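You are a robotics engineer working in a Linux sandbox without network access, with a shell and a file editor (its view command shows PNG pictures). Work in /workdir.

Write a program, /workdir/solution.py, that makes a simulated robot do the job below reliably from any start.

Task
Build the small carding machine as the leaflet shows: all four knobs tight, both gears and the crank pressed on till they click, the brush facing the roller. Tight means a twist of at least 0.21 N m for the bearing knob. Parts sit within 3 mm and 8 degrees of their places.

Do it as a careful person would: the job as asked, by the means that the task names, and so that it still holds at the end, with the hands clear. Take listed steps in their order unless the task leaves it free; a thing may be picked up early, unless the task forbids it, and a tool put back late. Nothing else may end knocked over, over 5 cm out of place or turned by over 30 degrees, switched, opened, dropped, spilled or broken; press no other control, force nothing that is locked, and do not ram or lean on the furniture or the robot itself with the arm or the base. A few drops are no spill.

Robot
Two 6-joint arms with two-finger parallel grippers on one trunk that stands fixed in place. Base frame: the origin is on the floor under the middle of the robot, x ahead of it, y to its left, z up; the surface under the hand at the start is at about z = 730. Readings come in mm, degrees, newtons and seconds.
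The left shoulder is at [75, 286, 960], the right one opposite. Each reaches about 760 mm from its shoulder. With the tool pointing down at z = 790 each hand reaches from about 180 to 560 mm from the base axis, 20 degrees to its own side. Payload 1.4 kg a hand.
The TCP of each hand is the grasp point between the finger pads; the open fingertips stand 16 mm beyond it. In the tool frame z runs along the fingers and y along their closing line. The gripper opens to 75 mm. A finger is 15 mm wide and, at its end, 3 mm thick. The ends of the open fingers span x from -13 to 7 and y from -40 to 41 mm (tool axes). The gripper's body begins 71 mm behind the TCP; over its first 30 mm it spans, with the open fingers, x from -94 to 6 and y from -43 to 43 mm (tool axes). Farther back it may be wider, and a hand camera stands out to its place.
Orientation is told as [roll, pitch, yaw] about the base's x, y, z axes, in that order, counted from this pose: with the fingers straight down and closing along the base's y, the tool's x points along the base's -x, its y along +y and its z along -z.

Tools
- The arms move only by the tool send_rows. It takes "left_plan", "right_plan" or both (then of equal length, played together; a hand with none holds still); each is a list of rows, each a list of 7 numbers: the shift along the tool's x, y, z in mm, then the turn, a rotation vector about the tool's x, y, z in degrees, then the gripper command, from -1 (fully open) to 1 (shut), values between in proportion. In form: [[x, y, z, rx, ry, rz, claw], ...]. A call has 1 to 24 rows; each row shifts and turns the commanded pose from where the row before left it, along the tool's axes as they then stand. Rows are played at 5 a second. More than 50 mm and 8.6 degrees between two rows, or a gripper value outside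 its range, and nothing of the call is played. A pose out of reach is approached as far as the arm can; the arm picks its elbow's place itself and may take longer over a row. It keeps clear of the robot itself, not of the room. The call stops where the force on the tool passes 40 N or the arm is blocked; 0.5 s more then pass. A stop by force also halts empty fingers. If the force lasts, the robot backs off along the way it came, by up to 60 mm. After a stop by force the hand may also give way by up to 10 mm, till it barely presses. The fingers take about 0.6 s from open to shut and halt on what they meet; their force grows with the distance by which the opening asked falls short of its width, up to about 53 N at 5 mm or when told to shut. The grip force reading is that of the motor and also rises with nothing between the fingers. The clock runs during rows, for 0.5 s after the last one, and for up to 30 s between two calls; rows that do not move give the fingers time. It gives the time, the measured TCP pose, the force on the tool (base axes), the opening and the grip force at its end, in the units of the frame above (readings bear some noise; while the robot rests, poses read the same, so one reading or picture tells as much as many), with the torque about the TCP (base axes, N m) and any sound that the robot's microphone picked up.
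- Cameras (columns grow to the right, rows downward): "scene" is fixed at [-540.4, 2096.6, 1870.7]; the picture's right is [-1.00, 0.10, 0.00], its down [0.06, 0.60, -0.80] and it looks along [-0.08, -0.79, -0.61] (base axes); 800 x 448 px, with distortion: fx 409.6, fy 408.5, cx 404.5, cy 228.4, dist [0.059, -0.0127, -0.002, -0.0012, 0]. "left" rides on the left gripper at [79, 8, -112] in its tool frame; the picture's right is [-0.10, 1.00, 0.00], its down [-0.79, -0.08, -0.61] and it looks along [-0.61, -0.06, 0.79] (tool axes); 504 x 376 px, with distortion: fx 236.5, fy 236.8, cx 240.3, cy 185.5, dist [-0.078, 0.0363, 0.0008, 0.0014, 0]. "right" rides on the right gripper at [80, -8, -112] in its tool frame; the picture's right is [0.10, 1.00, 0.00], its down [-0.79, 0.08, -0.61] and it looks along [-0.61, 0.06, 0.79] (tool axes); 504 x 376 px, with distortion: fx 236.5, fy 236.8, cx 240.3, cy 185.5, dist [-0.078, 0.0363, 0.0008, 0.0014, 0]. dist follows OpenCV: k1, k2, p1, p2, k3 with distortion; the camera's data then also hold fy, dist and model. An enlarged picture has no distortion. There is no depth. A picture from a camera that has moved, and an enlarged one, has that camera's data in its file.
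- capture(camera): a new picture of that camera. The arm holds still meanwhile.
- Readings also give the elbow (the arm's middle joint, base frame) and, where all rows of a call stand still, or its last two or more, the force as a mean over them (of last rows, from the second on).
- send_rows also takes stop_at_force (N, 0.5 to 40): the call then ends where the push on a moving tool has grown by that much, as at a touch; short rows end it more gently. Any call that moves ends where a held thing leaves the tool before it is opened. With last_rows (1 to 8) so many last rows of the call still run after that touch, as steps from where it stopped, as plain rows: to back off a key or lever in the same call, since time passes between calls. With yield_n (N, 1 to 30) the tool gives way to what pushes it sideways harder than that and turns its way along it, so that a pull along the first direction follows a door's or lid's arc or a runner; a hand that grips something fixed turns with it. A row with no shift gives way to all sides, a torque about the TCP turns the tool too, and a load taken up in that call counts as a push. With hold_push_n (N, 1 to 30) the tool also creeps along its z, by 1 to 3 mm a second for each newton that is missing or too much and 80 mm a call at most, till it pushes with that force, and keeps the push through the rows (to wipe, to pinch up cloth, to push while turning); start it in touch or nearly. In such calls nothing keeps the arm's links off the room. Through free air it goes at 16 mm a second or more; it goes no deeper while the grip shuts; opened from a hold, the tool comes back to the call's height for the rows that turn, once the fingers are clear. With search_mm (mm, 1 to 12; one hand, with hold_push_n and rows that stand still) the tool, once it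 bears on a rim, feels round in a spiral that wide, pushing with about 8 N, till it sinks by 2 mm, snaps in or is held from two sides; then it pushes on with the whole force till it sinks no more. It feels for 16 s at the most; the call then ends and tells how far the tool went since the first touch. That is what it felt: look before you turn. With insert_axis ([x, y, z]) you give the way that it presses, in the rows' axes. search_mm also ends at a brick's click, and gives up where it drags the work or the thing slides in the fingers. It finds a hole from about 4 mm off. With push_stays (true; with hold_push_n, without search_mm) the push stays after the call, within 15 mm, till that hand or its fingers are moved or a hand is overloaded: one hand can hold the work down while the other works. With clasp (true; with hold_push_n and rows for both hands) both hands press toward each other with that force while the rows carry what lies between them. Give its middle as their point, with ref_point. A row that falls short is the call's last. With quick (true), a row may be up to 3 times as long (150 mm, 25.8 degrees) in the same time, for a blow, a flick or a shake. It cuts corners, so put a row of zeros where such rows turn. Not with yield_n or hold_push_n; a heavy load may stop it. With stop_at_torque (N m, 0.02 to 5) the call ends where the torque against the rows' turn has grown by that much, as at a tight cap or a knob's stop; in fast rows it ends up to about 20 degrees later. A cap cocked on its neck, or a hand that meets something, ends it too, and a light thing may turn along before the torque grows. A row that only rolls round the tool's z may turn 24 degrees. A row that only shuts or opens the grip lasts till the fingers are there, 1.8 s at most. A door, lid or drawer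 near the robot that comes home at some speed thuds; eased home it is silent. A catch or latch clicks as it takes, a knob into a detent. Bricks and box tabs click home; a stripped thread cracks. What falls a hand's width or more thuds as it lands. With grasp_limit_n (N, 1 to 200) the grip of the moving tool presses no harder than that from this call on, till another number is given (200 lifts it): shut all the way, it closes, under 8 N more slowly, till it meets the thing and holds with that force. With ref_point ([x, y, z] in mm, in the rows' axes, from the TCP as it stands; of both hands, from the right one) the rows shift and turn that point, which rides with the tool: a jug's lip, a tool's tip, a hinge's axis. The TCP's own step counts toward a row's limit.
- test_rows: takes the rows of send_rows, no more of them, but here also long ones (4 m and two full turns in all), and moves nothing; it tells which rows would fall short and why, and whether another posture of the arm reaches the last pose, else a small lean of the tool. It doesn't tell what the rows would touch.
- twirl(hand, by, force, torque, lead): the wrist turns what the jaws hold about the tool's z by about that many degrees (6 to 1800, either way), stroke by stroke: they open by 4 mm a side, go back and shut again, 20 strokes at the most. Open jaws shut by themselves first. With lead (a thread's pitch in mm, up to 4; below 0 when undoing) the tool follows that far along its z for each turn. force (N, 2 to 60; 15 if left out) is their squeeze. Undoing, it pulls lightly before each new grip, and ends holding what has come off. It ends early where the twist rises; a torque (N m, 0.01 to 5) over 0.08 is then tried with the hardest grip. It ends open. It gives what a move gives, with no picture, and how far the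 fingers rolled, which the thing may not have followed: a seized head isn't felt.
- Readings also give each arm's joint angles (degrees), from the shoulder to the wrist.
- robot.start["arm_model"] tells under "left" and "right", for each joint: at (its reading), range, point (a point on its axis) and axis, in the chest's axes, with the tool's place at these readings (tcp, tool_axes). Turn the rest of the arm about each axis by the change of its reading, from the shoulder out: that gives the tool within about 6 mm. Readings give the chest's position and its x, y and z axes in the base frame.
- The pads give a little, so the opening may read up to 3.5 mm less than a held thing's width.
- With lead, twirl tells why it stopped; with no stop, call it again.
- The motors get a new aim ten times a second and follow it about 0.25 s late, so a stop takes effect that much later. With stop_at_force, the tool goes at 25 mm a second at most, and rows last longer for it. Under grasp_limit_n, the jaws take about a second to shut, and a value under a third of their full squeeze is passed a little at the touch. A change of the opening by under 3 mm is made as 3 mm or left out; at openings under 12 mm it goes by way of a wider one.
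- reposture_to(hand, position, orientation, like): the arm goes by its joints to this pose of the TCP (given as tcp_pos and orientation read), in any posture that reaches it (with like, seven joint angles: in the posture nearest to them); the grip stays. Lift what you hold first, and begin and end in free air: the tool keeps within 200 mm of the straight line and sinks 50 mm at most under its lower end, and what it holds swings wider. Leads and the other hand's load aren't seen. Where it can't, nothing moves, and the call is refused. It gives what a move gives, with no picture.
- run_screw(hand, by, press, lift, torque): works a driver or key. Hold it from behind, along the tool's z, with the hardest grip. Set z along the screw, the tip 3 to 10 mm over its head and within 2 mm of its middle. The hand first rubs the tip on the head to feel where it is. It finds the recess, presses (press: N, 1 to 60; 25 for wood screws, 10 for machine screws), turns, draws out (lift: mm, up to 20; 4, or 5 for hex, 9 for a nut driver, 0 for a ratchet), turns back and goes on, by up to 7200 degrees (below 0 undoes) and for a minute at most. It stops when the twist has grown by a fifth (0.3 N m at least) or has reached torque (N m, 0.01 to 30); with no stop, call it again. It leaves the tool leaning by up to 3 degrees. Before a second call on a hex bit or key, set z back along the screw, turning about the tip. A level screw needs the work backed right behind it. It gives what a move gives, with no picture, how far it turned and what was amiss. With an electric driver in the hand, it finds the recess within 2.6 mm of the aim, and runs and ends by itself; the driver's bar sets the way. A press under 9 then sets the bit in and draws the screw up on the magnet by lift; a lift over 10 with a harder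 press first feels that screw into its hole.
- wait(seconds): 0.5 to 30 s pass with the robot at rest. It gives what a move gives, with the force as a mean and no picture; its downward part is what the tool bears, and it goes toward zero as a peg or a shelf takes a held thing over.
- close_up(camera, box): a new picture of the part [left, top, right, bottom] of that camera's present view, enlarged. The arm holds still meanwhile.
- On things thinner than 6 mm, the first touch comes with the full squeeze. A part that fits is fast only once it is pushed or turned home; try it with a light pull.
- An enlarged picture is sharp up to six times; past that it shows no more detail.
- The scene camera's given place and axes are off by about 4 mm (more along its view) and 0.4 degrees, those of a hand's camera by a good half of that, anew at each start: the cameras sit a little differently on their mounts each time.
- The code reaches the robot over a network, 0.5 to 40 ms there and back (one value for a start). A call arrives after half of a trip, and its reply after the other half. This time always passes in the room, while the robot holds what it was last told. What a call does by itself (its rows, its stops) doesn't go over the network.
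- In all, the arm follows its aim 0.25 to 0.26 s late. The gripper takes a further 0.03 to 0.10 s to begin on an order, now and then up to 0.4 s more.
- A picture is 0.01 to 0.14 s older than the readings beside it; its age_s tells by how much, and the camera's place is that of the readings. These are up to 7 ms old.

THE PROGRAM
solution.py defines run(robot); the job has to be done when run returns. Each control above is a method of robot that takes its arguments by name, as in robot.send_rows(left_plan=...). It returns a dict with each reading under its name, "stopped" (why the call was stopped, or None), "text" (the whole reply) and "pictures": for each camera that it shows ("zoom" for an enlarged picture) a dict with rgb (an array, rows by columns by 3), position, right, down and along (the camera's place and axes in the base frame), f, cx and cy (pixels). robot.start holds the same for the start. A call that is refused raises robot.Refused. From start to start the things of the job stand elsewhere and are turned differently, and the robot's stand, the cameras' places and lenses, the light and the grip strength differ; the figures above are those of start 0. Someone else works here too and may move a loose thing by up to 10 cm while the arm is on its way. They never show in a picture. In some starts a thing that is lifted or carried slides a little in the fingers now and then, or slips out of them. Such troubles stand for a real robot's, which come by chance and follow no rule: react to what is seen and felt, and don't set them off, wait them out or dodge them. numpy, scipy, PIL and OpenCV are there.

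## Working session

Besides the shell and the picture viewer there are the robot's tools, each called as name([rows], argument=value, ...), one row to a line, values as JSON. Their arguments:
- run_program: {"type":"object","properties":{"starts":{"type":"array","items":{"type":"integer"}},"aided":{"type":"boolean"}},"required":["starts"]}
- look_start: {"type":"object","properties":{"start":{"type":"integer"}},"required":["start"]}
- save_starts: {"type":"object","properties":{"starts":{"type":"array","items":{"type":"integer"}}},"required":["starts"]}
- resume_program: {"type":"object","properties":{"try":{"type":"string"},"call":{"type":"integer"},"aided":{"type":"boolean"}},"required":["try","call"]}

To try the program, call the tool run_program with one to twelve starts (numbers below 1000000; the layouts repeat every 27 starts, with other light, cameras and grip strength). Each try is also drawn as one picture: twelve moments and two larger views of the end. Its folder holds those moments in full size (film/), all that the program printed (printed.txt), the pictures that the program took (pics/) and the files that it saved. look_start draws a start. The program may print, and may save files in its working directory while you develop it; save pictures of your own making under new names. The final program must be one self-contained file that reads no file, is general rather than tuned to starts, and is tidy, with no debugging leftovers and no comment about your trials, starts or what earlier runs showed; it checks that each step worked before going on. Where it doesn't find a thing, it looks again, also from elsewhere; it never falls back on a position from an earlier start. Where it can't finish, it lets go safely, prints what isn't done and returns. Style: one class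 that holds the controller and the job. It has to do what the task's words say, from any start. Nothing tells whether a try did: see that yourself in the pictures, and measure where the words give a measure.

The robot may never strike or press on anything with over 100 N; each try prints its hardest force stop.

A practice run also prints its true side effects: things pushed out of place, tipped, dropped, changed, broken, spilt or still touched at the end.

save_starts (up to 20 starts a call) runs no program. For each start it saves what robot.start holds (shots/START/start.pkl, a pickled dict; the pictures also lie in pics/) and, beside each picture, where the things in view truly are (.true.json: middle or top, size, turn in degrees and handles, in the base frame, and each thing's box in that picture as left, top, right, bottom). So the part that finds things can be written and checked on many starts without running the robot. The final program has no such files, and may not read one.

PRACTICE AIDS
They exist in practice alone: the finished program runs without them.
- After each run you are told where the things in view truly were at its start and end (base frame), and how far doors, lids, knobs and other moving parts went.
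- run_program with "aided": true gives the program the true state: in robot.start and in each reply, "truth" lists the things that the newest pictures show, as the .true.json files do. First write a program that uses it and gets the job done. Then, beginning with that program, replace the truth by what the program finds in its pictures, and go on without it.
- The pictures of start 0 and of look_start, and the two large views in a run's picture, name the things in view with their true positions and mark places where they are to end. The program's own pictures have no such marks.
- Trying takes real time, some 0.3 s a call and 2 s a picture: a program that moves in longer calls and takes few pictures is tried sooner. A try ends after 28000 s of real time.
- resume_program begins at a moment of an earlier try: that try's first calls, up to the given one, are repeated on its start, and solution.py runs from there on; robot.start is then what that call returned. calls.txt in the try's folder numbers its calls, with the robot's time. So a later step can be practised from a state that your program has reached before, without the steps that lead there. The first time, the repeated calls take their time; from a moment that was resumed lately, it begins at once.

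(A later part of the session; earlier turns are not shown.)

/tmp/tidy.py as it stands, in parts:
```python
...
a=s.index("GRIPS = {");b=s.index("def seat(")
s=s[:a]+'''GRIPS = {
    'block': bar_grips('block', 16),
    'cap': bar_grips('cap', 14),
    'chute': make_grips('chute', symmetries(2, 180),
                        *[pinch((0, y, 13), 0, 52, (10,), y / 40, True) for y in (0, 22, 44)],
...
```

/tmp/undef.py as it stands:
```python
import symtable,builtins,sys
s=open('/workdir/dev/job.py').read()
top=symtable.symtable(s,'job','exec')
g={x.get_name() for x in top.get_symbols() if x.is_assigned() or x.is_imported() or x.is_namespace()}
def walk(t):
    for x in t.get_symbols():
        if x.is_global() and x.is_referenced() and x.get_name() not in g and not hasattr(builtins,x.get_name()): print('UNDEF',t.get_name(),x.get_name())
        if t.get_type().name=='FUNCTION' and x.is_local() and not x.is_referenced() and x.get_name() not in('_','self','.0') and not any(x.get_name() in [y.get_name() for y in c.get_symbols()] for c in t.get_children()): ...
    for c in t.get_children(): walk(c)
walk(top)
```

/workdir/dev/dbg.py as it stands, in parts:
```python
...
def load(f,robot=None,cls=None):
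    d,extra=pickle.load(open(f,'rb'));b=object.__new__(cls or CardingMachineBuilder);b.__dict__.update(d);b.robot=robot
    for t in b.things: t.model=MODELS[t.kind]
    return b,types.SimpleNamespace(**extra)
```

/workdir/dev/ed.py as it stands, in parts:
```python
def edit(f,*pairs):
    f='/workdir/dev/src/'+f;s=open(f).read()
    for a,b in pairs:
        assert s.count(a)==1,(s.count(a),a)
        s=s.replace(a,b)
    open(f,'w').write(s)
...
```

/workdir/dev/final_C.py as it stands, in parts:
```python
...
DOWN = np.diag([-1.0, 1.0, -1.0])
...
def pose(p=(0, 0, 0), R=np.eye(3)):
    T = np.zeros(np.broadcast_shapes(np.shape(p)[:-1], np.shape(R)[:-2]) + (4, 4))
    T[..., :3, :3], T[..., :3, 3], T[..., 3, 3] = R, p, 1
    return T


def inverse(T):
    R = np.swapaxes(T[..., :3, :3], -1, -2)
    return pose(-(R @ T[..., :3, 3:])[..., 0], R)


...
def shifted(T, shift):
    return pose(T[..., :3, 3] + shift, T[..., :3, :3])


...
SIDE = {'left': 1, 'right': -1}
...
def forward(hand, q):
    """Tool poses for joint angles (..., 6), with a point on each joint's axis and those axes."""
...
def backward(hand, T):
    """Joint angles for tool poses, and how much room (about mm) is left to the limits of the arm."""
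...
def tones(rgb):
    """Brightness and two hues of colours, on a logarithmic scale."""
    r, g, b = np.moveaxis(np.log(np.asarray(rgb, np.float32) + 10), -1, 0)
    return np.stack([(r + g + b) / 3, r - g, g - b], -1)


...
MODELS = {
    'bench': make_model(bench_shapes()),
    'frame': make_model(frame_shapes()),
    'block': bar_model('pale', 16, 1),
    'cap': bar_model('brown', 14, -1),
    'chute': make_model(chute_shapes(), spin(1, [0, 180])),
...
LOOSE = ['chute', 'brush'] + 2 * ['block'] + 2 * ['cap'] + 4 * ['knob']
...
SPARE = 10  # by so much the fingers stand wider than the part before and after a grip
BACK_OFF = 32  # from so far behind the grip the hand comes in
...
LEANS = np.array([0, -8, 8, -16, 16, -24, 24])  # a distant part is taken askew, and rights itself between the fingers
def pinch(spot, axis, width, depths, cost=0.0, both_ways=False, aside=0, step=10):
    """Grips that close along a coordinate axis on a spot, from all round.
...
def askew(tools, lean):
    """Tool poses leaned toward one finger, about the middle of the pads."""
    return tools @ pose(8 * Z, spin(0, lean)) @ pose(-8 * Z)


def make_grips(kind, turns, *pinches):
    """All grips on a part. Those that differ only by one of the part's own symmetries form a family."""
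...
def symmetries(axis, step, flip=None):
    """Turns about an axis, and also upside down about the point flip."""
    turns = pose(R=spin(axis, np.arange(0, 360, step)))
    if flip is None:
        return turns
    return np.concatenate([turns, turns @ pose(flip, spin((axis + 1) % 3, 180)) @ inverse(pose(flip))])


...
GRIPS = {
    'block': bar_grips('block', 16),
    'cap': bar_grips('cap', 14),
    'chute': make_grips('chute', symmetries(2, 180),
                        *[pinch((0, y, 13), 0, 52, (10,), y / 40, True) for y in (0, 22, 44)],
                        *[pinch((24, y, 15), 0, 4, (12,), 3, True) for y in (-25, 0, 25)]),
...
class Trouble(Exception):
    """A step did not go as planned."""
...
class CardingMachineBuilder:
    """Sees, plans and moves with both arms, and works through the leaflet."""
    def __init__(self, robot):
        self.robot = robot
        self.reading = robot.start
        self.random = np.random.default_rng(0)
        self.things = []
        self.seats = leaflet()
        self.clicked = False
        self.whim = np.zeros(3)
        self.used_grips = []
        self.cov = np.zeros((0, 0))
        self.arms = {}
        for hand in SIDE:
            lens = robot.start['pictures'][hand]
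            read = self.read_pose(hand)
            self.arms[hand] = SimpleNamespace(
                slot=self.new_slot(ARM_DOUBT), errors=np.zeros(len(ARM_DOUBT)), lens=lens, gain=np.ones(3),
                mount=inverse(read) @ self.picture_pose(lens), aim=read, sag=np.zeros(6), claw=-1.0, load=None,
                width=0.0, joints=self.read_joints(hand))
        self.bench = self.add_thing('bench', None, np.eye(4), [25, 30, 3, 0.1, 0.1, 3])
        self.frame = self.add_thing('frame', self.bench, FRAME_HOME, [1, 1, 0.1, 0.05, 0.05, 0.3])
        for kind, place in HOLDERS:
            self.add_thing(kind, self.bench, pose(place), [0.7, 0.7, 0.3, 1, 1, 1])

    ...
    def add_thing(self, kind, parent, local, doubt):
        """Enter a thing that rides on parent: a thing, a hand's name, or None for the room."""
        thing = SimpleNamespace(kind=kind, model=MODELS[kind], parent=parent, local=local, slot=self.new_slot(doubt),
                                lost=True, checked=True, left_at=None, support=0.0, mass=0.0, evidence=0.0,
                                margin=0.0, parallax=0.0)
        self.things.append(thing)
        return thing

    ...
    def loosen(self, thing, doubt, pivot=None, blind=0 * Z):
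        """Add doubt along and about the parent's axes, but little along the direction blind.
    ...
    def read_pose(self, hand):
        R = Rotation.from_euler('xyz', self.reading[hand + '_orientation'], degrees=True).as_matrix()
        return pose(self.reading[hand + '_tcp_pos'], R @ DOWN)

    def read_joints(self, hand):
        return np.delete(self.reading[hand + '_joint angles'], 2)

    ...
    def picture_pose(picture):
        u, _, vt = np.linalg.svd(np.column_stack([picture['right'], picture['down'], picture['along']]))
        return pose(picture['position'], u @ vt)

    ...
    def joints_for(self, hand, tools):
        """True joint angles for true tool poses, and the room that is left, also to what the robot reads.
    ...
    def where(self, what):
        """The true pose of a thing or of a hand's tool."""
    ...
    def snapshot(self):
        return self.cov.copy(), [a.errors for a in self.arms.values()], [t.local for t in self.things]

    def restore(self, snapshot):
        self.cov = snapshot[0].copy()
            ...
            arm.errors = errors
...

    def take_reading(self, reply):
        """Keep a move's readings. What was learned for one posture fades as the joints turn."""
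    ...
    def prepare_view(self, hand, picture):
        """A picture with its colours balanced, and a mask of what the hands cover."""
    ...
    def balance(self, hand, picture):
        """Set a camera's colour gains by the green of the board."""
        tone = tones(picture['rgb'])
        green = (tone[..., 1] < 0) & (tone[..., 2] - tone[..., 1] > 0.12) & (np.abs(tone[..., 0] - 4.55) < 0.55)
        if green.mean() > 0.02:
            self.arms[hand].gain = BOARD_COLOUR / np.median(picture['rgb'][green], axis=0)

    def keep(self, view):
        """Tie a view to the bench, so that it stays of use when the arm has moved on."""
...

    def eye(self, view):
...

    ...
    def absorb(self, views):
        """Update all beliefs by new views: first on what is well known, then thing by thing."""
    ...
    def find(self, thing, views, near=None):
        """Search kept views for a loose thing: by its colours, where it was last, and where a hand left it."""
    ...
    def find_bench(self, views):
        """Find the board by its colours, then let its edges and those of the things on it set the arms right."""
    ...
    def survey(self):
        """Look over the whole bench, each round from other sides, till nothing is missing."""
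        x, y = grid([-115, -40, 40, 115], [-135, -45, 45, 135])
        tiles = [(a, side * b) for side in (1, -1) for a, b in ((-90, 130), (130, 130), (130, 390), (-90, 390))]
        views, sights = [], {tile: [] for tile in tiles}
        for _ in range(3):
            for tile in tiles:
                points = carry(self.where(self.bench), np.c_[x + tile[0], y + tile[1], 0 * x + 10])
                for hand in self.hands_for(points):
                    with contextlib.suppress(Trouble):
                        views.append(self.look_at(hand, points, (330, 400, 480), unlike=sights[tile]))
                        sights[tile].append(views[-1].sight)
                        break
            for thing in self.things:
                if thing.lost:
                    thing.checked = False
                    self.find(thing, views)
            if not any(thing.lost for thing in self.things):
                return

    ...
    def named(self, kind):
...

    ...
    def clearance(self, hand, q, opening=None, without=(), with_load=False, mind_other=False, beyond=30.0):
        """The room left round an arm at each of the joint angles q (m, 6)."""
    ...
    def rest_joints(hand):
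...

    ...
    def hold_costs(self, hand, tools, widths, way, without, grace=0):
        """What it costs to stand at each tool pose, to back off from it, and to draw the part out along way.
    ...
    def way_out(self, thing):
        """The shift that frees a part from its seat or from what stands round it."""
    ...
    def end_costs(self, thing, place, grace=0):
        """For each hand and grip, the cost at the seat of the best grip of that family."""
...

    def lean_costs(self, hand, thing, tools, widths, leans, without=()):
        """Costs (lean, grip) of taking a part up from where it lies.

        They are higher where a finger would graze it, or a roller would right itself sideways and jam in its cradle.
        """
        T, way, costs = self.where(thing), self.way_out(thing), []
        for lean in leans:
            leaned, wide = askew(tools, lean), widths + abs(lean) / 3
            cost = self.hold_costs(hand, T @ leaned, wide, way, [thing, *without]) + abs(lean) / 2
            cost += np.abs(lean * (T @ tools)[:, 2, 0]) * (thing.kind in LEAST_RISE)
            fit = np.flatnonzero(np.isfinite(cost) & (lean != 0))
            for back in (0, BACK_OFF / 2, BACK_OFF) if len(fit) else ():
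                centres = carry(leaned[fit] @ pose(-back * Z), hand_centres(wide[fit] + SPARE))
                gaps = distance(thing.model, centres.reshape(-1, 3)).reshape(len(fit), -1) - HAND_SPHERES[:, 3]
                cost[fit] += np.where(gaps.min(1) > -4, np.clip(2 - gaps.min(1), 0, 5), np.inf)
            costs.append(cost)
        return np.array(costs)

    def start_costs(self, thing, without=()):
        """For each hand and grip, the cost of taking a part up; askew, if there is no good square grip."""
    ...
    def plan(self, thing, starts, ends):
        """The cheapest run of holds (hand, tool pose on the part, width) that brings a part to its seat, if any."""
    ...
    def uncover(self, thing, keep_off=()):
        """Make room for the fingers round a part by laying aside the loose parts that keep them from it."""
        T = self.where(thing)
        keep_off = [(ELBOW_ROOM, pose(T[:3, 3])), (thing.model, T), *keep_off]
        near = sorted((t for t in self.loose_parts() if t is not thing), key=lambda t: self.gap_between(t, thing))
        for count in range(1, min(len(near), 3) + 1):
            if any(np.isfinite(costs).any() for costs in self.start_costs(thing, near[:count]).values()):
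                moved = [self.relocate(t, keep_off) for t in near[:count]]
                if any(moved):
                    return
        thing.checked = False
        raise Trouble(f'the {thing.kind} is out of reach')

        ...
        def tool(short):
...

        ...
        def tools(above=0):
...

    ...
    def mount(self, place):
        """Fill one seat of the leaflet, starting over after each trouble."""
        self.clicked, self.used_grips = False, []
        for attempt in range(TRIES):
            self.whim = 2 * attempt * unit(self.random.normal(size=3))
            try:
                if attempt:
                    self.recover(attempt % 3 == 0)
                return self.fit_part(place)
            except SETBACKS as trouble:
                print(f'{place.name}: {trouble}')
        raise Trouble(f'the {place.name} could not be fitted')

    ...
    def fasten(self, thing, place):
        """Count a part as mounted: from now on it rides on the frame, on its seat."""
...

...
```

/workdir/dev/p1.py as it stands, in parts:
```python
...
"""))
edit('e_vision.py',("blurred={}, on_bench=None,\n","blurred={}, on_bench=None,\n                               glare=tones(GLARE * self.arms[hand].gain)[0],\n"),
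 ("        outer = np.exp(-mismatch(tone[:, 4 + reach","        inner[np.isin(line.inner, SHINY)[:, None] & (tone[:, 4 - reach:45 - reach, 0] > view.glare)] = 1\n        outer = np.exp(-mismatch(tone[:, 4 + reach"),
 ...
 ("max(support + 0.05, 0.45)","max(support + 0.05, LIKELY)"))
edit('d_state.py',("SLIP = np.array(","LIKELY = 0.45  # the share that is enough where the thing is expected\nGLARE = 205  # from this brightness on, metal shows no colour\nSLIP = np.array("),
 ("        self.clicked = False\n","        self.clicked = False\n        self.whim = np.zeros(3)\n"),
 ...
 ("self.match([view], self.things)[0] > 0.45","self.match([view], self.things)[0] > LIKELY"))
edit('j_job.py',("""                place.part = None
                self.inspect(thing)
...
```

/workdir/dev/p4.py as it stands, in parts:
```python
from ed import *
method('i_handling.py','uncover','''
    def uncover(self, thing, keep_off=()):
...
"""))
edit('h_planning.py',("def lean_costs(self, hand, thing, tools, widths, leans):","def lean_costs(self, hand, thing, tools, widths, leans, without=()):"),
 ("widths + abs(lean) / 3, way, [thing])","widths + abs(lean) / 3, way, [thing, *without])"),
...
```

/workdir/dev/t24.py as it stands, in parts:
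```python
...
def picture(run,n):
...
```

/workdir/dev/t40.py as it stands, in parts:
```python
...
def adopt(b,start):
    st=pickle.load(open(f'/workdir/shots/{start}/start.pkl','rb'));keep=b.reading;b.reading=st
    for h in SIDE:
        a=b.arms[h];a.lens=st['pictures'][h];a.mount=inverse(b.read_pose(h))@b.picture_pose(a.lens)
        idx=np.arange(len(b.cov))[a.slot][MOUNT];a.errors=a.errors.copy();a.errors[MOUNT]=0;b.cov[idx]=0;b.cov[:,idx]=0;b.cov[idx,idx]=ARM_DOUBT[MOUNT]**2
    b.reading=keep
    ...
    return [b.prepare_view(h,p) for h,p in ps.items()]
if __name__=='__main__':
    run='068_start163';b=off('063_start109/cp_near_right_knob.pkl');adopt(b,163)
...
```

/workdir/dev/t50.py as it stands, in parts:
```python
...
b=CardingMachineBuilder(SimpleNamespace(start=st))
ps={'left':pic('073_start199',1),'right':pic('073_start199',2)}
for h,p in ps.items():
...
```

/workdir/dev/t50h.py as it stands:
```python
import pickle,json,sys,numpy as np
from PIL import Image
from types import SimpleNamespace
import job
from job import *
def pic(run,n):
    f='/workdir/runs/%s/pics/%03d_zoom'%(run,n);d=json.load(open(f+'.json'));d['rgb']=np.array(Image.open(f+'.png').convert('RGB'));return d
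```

View /workdir/pics/sheet.png

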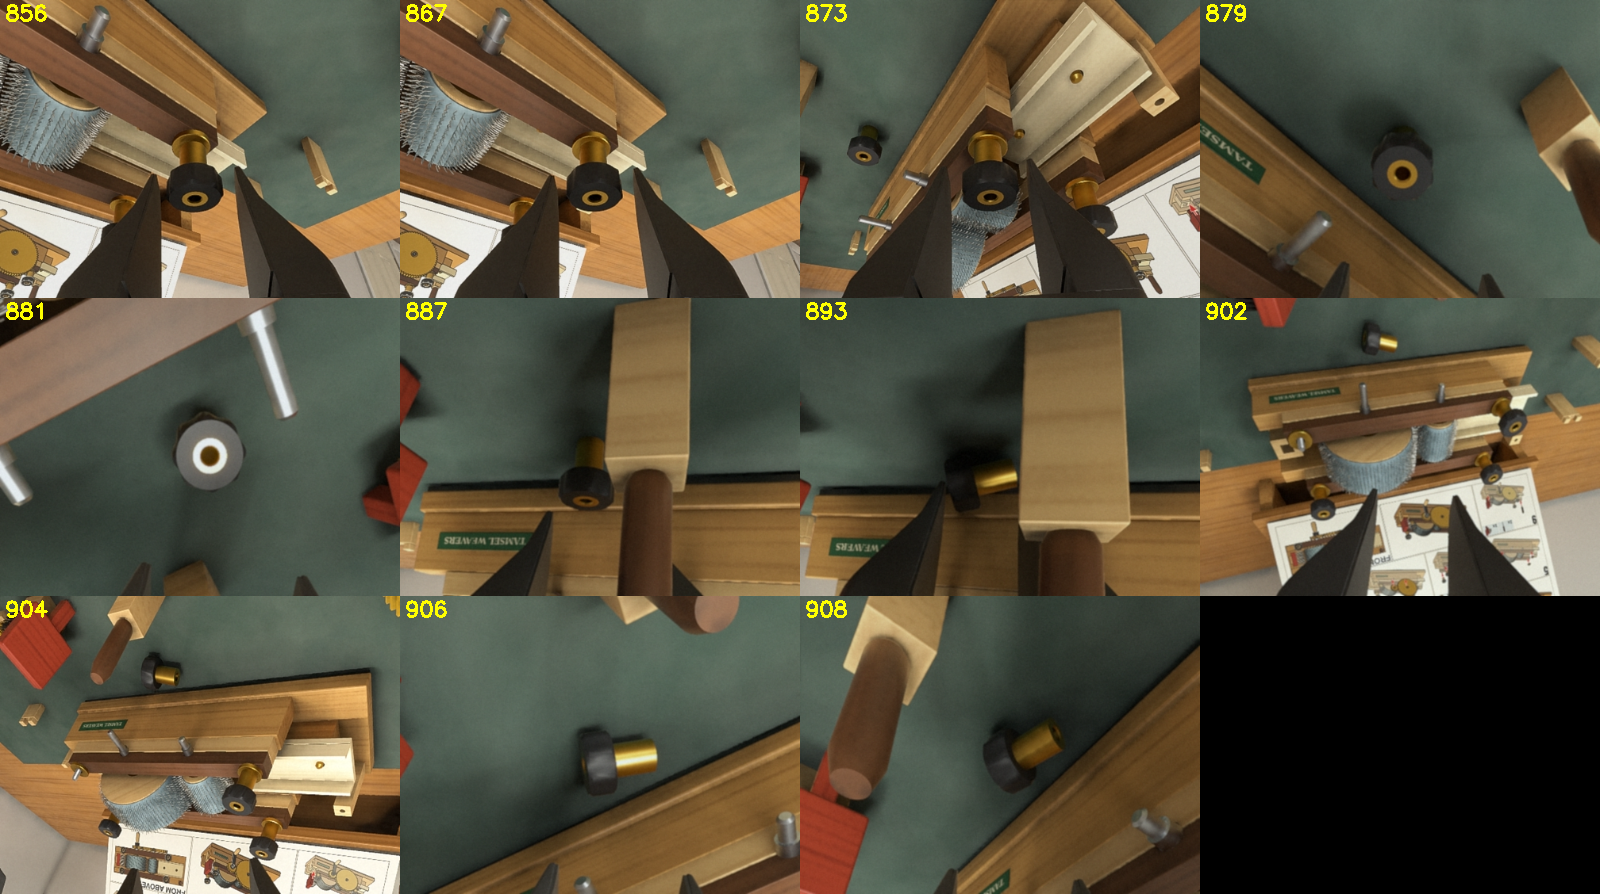

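```bash
cd /workdir/dev; export PYTHONPATH=/workdir/dev:$PYTHONPATH
python3 - <<'E'
from ed import *
edit('e_vision',('''        """Set a camera's colour gains by the green of the board."""
        tone = tones(picture['rgb'])
''','''        """Set a camera's colour gains by the green of the board, which is told by comparing with the grey gripper."""
        height, width, _ = picture['rgb'].shape
        grey = np.median(picture['rgb'][height * 9 // 10:, width * 2 // 5:width * 3 // 5], axis=(0, 1)) + 1
        tone = tones(picture['rgb'] * grey.mean() / grey)
'''))
E
python3 build.py; diff job.py final_C.py
cat > t52.py <<'E'
from t50h import *
import time
f1=lambda v:np.round(v,1).tolist()
def first(start,run):
    st=pickle.load(open(f'/workdir/shots/{start}/start.pkl','rb'))
    b=CardingMachineBuilder(SimpleNamespace(start=st))
    ps={'left':pic(run,1),'right':pic(run,2)}
    for h,p in ps.items(): b.balance(h,p)
    ok=b.find_bench([b.prepare_view(h,p) for h,p in ps.items()])
    print(start,ok,f1(b.where(b.bench)[:3,3]),f1(b.where(b.frame)[:3,3]),[f1(a.gain*100) for a in b.arms.values()],b.frame.support)
    return b
def place_arm(b,hand,p,width=None):
    T=b.picture_pose(p)@inverse(b.arms[hand].mount);rd=dict(b.reading)
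    rd[hand+'_tcp_pos']=T[:3,3];rd[hand+'_orientation']=Rotation.from_matrix(T[:3,:3]@DOWN.T).as_euler('xyz',degrees=True)
    rd[hand+'_joint angles']=np.insert(backward(hand,T)[0],2,0)
    if width: rd[hand+'_width']=width
    b.take_reading(rd)
if __name__=='__main__':
    first(199,'073_start199')
    run='073_start200';b=first(200,run)
    for kind in LOOSE: b.add_thing(kind,b.bench,np.eye(4),np.ones(6))
    for place in b.seats[:14]:
        t=[t for t in b.named(place.kind) if not any(t is s.part for s in b.seats)][0];b.fasten(t,place)
    knob=[t for t in b.named('knob') if not any(t is s.part for s in b.seats)][0]
    brush=b.named('brush')[0]
    b.loosen(b.frame,[3,3,0,0,0,1])
    vs=[]
    for n in (902,904,906,908):
        p=pic(run,n)
        best=None
        for h in SIDE:
            s=b.snapshot();rd=b.reading;place_arm(b,h,p,40);v=b.prepare_view(h,p);b.absorb([v]);sc=b.frame.support
            if best is None or sc>best[0]: best=(sc,h)
            b.restore(s);b.take_reading(rd)
        h=best[1];place_arm(b,h,p,40);v=b.prepare_view(h,p);b.absorb([v]);vs.append(b.keep(v));print(n,best)
    print(b.find(knob,vs),f1(b.where(knob)[:3,3]),f1(b.where(knob)[:3,2]),knob.support,'on frame',f1((inverse(b.where(b.frame))@b.where(knob))[:3,3]))
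    print(b.find(brush,vs),f1(b.where(brush)[:3,3]))
    b.robot=None;pickle.dump(b,open('/tmp/k200.pkl','wb'))
E
time python3 t52.py; grep -n "def clearance" -B1 -A32 src/g_motion.py; grep -n "def gaps" -A22 src/g_motion.py; grep -n "'bench'" -A22 src/c_kit.py | head -60
```

```text
199 False [0.0, 0.0, 0.0] [95.0, -15.0, 0.0] [[100.0, 100.0, 100.0], [103.4, 101.0, 97.7]] 0.15012442603583895
200 True [384.3, -31.9, 738.5] [479.2, -47.2, 738.5] [[102.3, 99.0, 98.8], [116.9, 111.1, 109.0]] 0.7611659967885832
902 (np.float64(0.9505831300728608), 'right')
904 (np.float64(0.9661738840374837), 'right')
906 (np.float64(0.7832857421678162), 'left')
908 (np.float64(0.7664683117667238), 'right')
True [406.6, -31.6, 751.9] [-0.2, -1.0, -0.0] 0.6318033199120259 on frame [-72.9, 10.1, 14.8]
False [384.7, -27.5, 737.1]
51-
52:    def clearance(self, hand, q, opening=None, without=(), with_load=False, mind_other=False, beyond=30.0):
53-        """The room left round an arm at each of the joint angles q (m, 6)."""
54-        load, opening = self.arms[hand].load, self.opening(hand) if opening is None else opening
55-        centres, radii = self.arm_shape(hand, q, opening)
56-        gap = self.own_gap(hand, q, opening)
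57-        if load and with_load:
58-            cloud = carry(self.tool_at(hand, q) @ load.local, load.model.cloud)
59-            gap = np.minimum(gap, distance(TRUNK, cloud.reshape(-1, 3)).reshape(len(q), -1).min(1))
60-            centres, radii = np.concatenate([centres, cloud], 1), np.pad(radii, (0, cloud.shape[1]))
61-        skipped = [*without, load] + ([] if mind_other else [self.arms[OTHER[hand]].load])
62-        gap = np.minimum(gap, self.gaps(centres, radii, skipped, beyond))
63-        if mind_other:
64-            other = self.arm_shape(OTHER[hand], self.joints(OTHER[hand]))
65-            near = (length(other[0][:, None] - centres.reshape(-1, 3)[::7]).min(1) < 170) & (other[1] > 4)
66-            gap = np.minimum(gap, self.arms_gap(centres, radii, other[0][near], other[1][near]) - 10)
67-        return gap
68-
69-    def lead_out(self, hand, q):
70-        """The nearest joint angles, a straight move up or back from q, that leave arm and load good room."""
71-        T, steps = self.tool_at(hand, q), np.arange(0, 130, 8.0)
72-        ways = unit(np.array([Z, -T[:3, 2], Z - T[:3, 2], -X, Z - X, Z + Y, Z - Y]))
73-        lines, room = self.joints_for(hand, shifted(T, steps[:, None] * ways[:, None]))
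74-        gap = self.clearance(hand, lines.reshape(-1, 6), with_load=True, mind_other=True, beyond=25).reshape(room.shape)
75-        narrowest = np.minimum.accumulate(np.where((room > 2) | (steps == 0), gap, -np.inf), 1)
76-        merit = np.minimum(gap, 24) - 0.04 * steps - 5 * np.maximum(min(gap[0, 0] - 0.7, 9) - narrowest, 0)
77-        return lines.reshape(-1, 6)[np.where(narrowest > min(gap[0, 0] - 0.7, 0), merit, -np.inf).argmax()]
78-
79-    def route(self, hand, start, goal, margin):
80-        """Joint angles to pass on the way to goal, such that arm and load keep a margin; None if there are none."""
81-        ends = forward(hand, [start, goal])[0]
82-        end_gaps = self.clearance(hand, np.array([start, goal]), with_load=True, mind_other=True)
83-        stops = [start, goal, self.rest_joints(hand)]
84-        for T, rise, back in itertools.product(ends, (35, 80, 140, 210), (0, 0.6, 1.5)):
10:    def gaps(self, centres, radii, without=(), beyond=30.0):
11-        """The least distance from each set of spheres (m, n, 3) to the things on the bench."""
12-        points, radii = centres.reshape(-1, 3), np.broadcast_to(radii, centres.shape[:-1]).ravel()
13-        gap = np.full(len(points), beyond)
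14-        for thing in self.things:
15-            if thing.lost or any(thing is t for t in without):
16-                continue
17-            model = thing.model
18-            local = carry(inverse(self.where(thing)), points)
19-            near = (np.abs(local - model.centre) - model.extent).max(1) < radii + beyond
20-            for size in (radii <= 13, radii > 13):
21-                chosen = np.flatnonzero(near & size)
22-                if len(chosen):
23-                    found = distance(model, local[chosen], beyond + radii[chosen].max()) - radii[chosen]
24-                    gap[chosen] = np.minimum(gap[chosen], found)
25-        return gap.reshape(centres.shape[:-1]).min(-1)
26-
27-    @staticmethod
28-    def arms_gap(centres, radii, other_centres, other_radii):
29-        """The least distance from each set of spheres (m, n, 3) to one other set."""
30-        gap = (cdist(centres.reshape(-1, 3), other_centres) - other_radii).min(1, initial=np.inf)
31-        return (gap.reshape(centres.shape[:-1]) - radii).min(-1)
32-
7:        box('bench', (-165, 165), (-440, 440), (-9, 0), sharp=0),
8:        box('bench', (-200, 600), (-570, 1000), (-45, -9), sharp=0),
9-        box('any', (198, 420), (-225, 238), (-9, 71), sharp=0),
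10-        box('any', (206, 420), (-212, 212), (71, 130), sharp=0),
11-        box('any', (245, 420), (-212, 212), (130, 200), sharp=0),
12-        box('any', (290, 420), (-212, 212), (200, 340), sharp=0),
13-        box('any', (-900, 600), (-700, -620), (-700, 900), sharp=0),
14-        box('pale', (-66, -44), (-6, 16), (0, 52)),
15-        box('pale', (-70, -40), (-140, -110), (0, 26.5)),
16-        box('hole', (-61, -49), (-131, -119), mark(26.5)),
17-        box('pale', (-53.5, -28.5), (-297, -263), (0, 22)),
18-    ]
19-    shapes += [box('pale', x, (208, 300), (0, 27)) for x in ((-76.5, -71.5), (-58.5, -53.5))]
20-    shapes += [box('pale', x, (-220.5, -180), (0, 9.5)) for x in ((-66.5, -61.5), (-48.5, -43.5))]
21-    for x, (y, z) in itertools.product(((44, 52), (128, 136)), ((257.5, 55), (-262.5, 25))):
22-        shapes.append(box('pale', x, (y - 14, y + 14), (0, z)))
23-        shapes += [box('pale', x, ends, (z, z + 6)) for ends in ((y - 14, y - 5.5), (y + 5.5, y + 14))]
24-    shapes += [rod('pale', 2, (-130, y), 7, (0, 8), sharp=0) for y in (-90, -140, -190, -240)]
25-    return shapes
26-
27-
28-def frame_shapes():
29-    """The machine's base, from the point on the board under the middle of its four studs."""
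30-    shapes = [
--
109:    'bench': make_model(bench_shapes()),
110-    'frame': make_model(frame_shapes()),
111-    'block': bar_model('pale', 16, 1),
112-    'cap': bar_model('brown', 14, -1),
113-    'chute': make_model(chute_shapes(), spin(1, [0, 180])),
114-    'small roller': make_model(roller_shapes(18, 65), spin(2, [0, 180])),
115-    'large roller': make_model(roller_shapes(48, 78), spin(2, [0, 180])),
116-    'washer': make_model(washer_shapes()),
117-    'knob': make_model(knob_shapes()),
118-    'large gear': make_model(gear_shapes(60.5)),
119-    'small gear': make_model(gear_shapes(22)),
120-    'crank': make_model(crank_shapes()),
121-    'pick': make_model(pick_shapes()),
122-    'brush': make_model(brush_shapes(), spin(1, [0, 180]), pivot=25 * Z),
123-}
124-
125-TRUNK = make_model([rod('black', 2, (0, 0), 75, (0, 1800)), box('black', (-300, 173), (-440, 440), (794, 862)),
126-                    rod('black', 2, (60, 300), 64, (862, 1020)), rod('black', 2, (60, -300), 64, (862, 1020))])
127-
128-# The room that gears and crank need in front of the frame.
129-FORECOURT = make_model([box('pale', (-145, -52), (-90, 100), (0, 80))])
130-
131-# The room that a hand likes to have round a part.Traceback (most recent call last):
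  File "<stdin>", line 2, in <module>
  File "/workdir/dev/ed.py", line 2, in edit
    f='/workdir/dev/src/'+f;s=open(f).read()
                              ~~~~^^^
FileNotFoundError: [Errno 2] No such file or directory: '/workdir/dev/src/e_vision'

real	0m25.500s
user	0m46.293s
sys	0m1.006s
```

```bash
cd /workdir/dev; export PYTHONPATH=/workdir/dev:$PYTHONPATH
python3 - <<'E'
from ed import *
edit('e_vision.py',('''        """Set a camera's colour gains by the green of the board."""
        tone = tones(picture['rgb'])
''','''        """Set a camera's colour gains by the green of the board, which is told by comparing with the grey gripper."""
        height, width, _ = picture['rgb'].shape
        grey = np.median(picture['rgb'][height * 9 // 10:, width * 2 // 5:width * 3 // 5], axis=(0, 1)) + 1
        tone = tones(picture['rgb'] * grey.mean() / grey)
'''))
E
python3 build.py; diff job.py final_C.py
cat > t53.py <<'E'
from t52 import *
first(199,'073_start199')
b=pickle.load(open('/tmp/k200.pkl','rb'))
for t in b.things: t.model=MODELS[t.kind]
knob=[t for t in b.named('knob') if not any(t is s.part for s in b.seats)][0]
pick=b.named('pick')[0]
g=GRIPS['knob'];T=b.where(knob);way=b.way_out(knob);print(way)
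def show(label,tools,widths,without,grace):
    for h in SIDE:
        c=b.hold_costs(h,T@tools,widths,way,[knob,*without],grace);k=c.argmin()
        print(label,h,np.isfinite(c).sum(),*(('%.1f'%c[k],'w',widths[k],'z',f1((T@tools[k])[:3,2]),'y',f1((T@tools[k])[:3,1])) if np.isfinite(c[k]) else ()))
for grace in (0,2,4,6): show('grace %d'%grace,g.tool,g.width,[],grace)
show('no pick',g.tool,g.width,[pick],0)
for lean in LEANS[1:]: show('lean %d g2'%lean,askew(g.tool,lean),g.width+abs(lean)/3,[],2)
for d in (10,20,30):
    keep=b.frame.local;b.frame.local=shifted(keep,d*X);show('frame +%d'%d,g.tool,g.width,[],0);b.frame.local=keep
g2=make_grips('knob',symmetries(2,15),pinch((0,0,27),1,28,(8,12,15),0,True),pinch((0,0,9),1,14.6,(10,14),0,True),pinch((0,0,5),1,14.6,(10,14),0,True),pinch((0,0,16.5),2,33,(10,14),5,True,step=30))
for grace in (0,2,4): show('more grace %d'%grace,g2.tool,g2.width,[],grace)
E
time python3 t53.py; sed -n 131,136p src/c_kit.py; grep -n "def knob_shapes" -A10 src/c_kit.py;  grep -n "def frame_shapes" -A22 src/c_kit.py
```

```text
885,888c885,886
<         """Set a camera's colour gains by the green of the board, which is told by comparing with the grey gripper."""
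<         height, width, _ = picture['rgb'].shape
<         grey = np.median(picture['rgb'][height * 9 // 10:, width * 2 // 5:width * 3 // 5], axis=(0, 1)) + 1
<         tone = tones(picture['rgb'] * grey.mean() / grey)
---
>         """Set a camera's colour gains by the green of the board."""
>         tone = tones(picture['rgb'])
199 True [390.7, -25.5, 738.7] [485.9, -37.7, 738.7] [[77.6, 100.0, 111.8], [103.4, 101.0, 97.7]] 0.8499417879133804
[ 0.  0. 15.]
grace 0 left 0
grace 0 right 0
grace 2 left 1 4.1 w 14.6 z [0.6, -0.5, -0.6] y [-0.6, 0.2, -0.8]
grace 2 right 1 2.4 w 14.6 z [0.5, -0.3, -0.8] y [-0.8, 0.2, -0.6]
grace 4 left 3 2.3 w 28.0 z [0.6, -0.1, -0.8] y [0.8, -0.2, 0.6]
grace 4 right 1 1.4 w 14.6 z [0.5, -0.3, -0.8] y [-0.8, 0.2, -0.6]
grace 6 left 7 1.3 w 28.0 z [0.6, -0.1, -0.8] y [0.8, -0.2, 0.6]
grace 6 right 3 0.9 w 14.6 z [0.5, -0.3, -0.8] y [-0.8, 0.2, -0.6]
no pick left 1 2.2 w 14.6 z [0.3, -0.4, -0.9] y [0.9, -0.2, 0.4]
no pick right 1 2.1 w 14.6 z [0.4, 0.3, -0.9] y [-0.9, 0.2, -0.4]
lean -8 g2 left 2 2.1 w 17.266666666666666 z [0.2, -0.4, -0.9] y [0.9, -0.2, 0.3]
lean -8 g2 right 1 2.1 w 17.266666666666666 z [0.3, 0.3, -0.9] y [-0.9, 0.2, -0.3]
lean 8 g2 left 2 3.1 w 30.666666666666668 z [0.5, -0.1, -0.9] y [0.8, -0.2, 0.5]
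lean 8 g2 right 1 1.5 w 17.266666666666666 z [0.3, 0.3, -0.9] y [-0.9, 0.3, -0.3]
lean -16 g2 left 0
lean -16 g2 right 0
lean 16 g2 left 0
lean 16 g2 right 1 3.5 w 19.933333333333334 z [0.5, -0.4, -0.7] y [-0.8, 0.1, -0.6]
lean -24 g2 left 1 3.0 w 22.6 z [0.2, -0.3, -0.9] y [1.0, -0.1, 0.3]
lean -24 g2 right 1 2.1 w 22.6 z [0.3, 0.3, -0.9] y [-1.0, 0.1, -0.3]
lean 24 g2 left 0
lean 24 g2 right 0
frame +10 left 2 3.1 w 28.0 z [0.4, -0.1, -0.9] y [0.9, -0.2, 0.4]
frame +10 right 1 2.1 w 14.6 z [0.2, 0.3, -0.9] y [-1.0, 0.2, -0.1]
frame +20 left 2 2.2 w 28.0 z [0.4, -0.1, -0.9] y [0.9, -0.2, 0.4]
frame +20 right 2 1.1 w 14.6 z [0.2, 0.3, -0.9] y [-1.0, 0.2, -0.1]
frame +30 left 14 0.9 w 14.6 z [0.0, -0.3, -0.9] y [1.0, -0.2, 0.1]
frame +30 right 13 0.8 w 14.6 z [0.2, 0.3, -0.9] y [-1.0, 0.2, -0.1]
more grace 0 left 0
more grace 0 right 0
more grace 2 left 12 2.3 w 28.0 z [0.6, -0.1, -0.8] y [0.8, -0.2, 0.6]
more grace 2 right 8 2.4 w 14.6 z [0.5, -0.3, -0.8] y [-0.8, 0.2, -0.6]
more grace 4 left 20 1.3 w 28.0 z [0.6, -0.1, -0.8] y [0.8, -0.2, 0.6]
more grace 4 right 12 1.4 w 14.6 z [0.5, -0.3, -0.8] y [-0.8, 0.2, -0.6]
# The room that a hand likes to have round a part.
ELBOW_ROOM = make_model([rod('pale', 2, (0, 0), 55, (-60, 100))])

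WEIGHTS = dict.fromkeys(MODELS, 0.3) | {'large roller': 3.0, 'small roller': 1.1}  # N

BOARD_HEIGHT = 739
88:def knob_shapes():
89-    return [rod('brass', 2, (0, 0), 7.3, (0, 21)), rod('black', 2, (0, 0), 14, (21, 33), fillet=1, sharp=0.5),
90-            rod('brass', 2, (0, 0), 6.6, mark(33)), rod('hole', 2, (0, 0), 3.9, mark(33.1))]
91-
92-
93-def washer_shapes():
94-    return [rod('brass', 2, (0, 0), 10.9, (0, 4))] + [rod('hole', 2, (0, 0), 4.1, mark(z)) for z in (0, 4)]
95-
96-
97-def pick_shapes():
98-    """The batt pick from the lower end of its handle."""
28:def frame_shapes():
29-    """The machine's base, from the point on the board under the middle of its four studs."""
30-    shapes = [
31-        box('black', (-50, 50), (-148, 183), (0, 8), sharp=0),
32-        box('oak', (-52, 52), (-150, 185), (8, 22), fillet=2),
33-        box('oak', (-20, 20), (85, 160), (22, 48)),
34-        box('pale', (-14, 14), (-144, -116), (22, 62)),
35-        box('hole', (-6, 6), (-136, -124), mark(62)),
36-        box('pale', (34, 50), (164, 180), (22, 74)),
37-        rod('hole', 2, (42, 172), 2.4, mark(74)),
38-        box('label', mark(-49), (-131, -59), (38, 51)),
39-    ]
40-    shapes += [box('oak', (x - 9, x + 9), (-148, 124), (22, 66)) for x in (-40, 40)]
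41-    shapes += [rod('steel', 2, at, 3, (66, 113), fillet=1.5) for at in itertools.product((-40, 40), (-108, 108))]
42-    shapes += [rod('brass', 2, (0, y), 3.5, (48, 57), fillet=2) for y in (95, 150)]
43-    return shapes
44-
45-
46-def bar_model(stuff, height, notched):
47-    """A bearing block or cap from its middle, lying along y; notched is +1 for notches on top."""
48-    top = height / 2
49-    shapes = [box(stuff, (-9, 9), (-121, 121), (-top, top))]
50-    shapes += [rod('hole', 2, (0, y), 3.5, mark(z)) for y in (-108, 108) for z in (-top, top)]
real	0m5.630s
user	0m8.854s
sys	0m0.351s
```

```bash
cd /workdir/dev; export PYTHONPATH=/workdir/dev:$PYTHONPATH
python3 - <<'E'
from ed import *
edit('d_state.py',('''        self.used_grips = []
''','''        self.used_grips = []
        self.grace = 0
'''))
edit('j_job.py',("self.clicked, self.used_grips = False, []","self.clicked, self.used_grips, self.grace = False, [], 0"))
edit('h_planning.py',("wide, way, [thing, *without]) + abs(lean) / 2","wide, way, [thing, *without], self.grace) + abs(lean) / 2"))
edit('i_handling.py',('''        """Make room for the fingers round a part by laying aside the loose parts that keep them from it."""
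''','''        """Make room for the fingers round a part by laying aside the loose parts that keep them from it.

        If that does not help, the next attempt makes do with less room.
        """
'''),('''        thing.checked = False
        raise Trouble(f'the {thing.kind} is out of reach')''','''        thing.checked, self.grace = False, min(self.grace + 1.5, 6)
        raise Trouble(f'the {thing.kind} is out of reach')'''))
E
python3 build.py; diff job.py final_C.py; awk 'length>120' job.py; python3 /tmp/undef.py | grep UNDEF
cat > t54.py <<'E'
from t52 import *
b=pickle.load(open('/tmp/k200.pkl','rb'))
for t in b.things: t.model=MODELS[t.kind]
knob=[t for t in b.named('knob') if not any(t is s.part for s in b.seats)][0]
place=b.seats[14];print(place.name)
for h in SIDE:
    rd=dict(b.reading);q=b.rest_joints(h);T=forward(h,q)[0]
    rd[h+'_tcp_pos']=T[:3,3];rd[h+'_orientation']=Rotation.from_matrix(T[:3,:3]@DOWN.T).as_euler('xyz',degrees=True);rd[h+'_joint angles']=np.insert(q,2,0);b.take_reading(rd)
ends=b.end_costs(knob,place)
for b.grace in (0,1.5,3,4.5):
    holds=b.plan(knob,b.start_costs(knob),ends)
    print(b.grace,[(h.hand,h.width,round(h.cost,1),f1((b.where(knob)@h.tool)[:3,2])) for h in holds])
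    if holds:
        h=holds[0];lean=LEANS[b.lean_costs(h.hand,knob,h.tool[None],np.array([h.width]),LEANS).argmin()]
        q=b.joints_for(h.hand,b.where(knob)@askew(h.tool,lean)@pose(-BACK_OFF*Z))[0]
        print('  lean',lean,'gap',b.clearance(h.hand,q[None],h.width+SPARE+abs(lean)/3))
E
python3 t54.py; cp job.py final_D.py; cp job.py ../solution.py; python3 -c "import ast;ast.parse(open('/workdir/solution.py').read())"
```

```text
706d705
<         self.grace = 0
886,889c885,886
<         """Set a camera's colour gains by the green of the board, which is told by comparing with the grey gripper."""
<         height, width, _ = picture['rgb'].shape
<         grey = np.median(picture['rgb'][height * 9 // 10:, width * 2 // 5:width * 3 // 5], axis=(0, 1)) + 1
<         tone = tones(picture['rgb'] * grey.mean() / grey)
---
>         """Set a camera's colour gains by the green of the board."""
>         tone = tones(picture['rgb'])
1934c1931
<             cost = self.hold_costs(hand, T @ leaned, wide, way, [thing, *without], self.grace) + abs(lean) / 2
---
>             cost = self.hold_costs(hand, T @ leaned, wide, way, [thing, *without]) + abs(lean) / 2
2195,2198c2192
<         """Make room for the fingers round a part by laying aside the loose parts that keep them from it.
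< 
<         If that does not help, the next attempt makes do with less room.
<         """
---
>         """Make room for the fingers round a part by laying aside the loose parts that keep them from it."""
2207c2201
<         thing.checked, self.grace = False, min(self.grace + 1.5, 6)
---
>         thing.checked = False
2671c2665
<         self.clicked, self.used_grips, self.grace = False, [], 0
---
>         self.clicked, self.used_grips = False, []
near right knob
0 []
1.5 [('right', np.float64(14.6), np.float64(18.4), [0.5, -0.3, -0.8]), ('left', np.float64(28.0), np.float64(18.4), [-0.3, 0.9, -0.4])]
  lean 0 gap [2.05651924]
3 [('left', np.float64(28.0), np.float64(6.1), [0.6, 0.0, -0.8])]
  lean 0 gap [12.66258676]
4.5 [('left', np.float64(28.0), np.float64(4.9), [0.6, 0.0, -0.8])]
  lean 0 gap [12.66258676]
```

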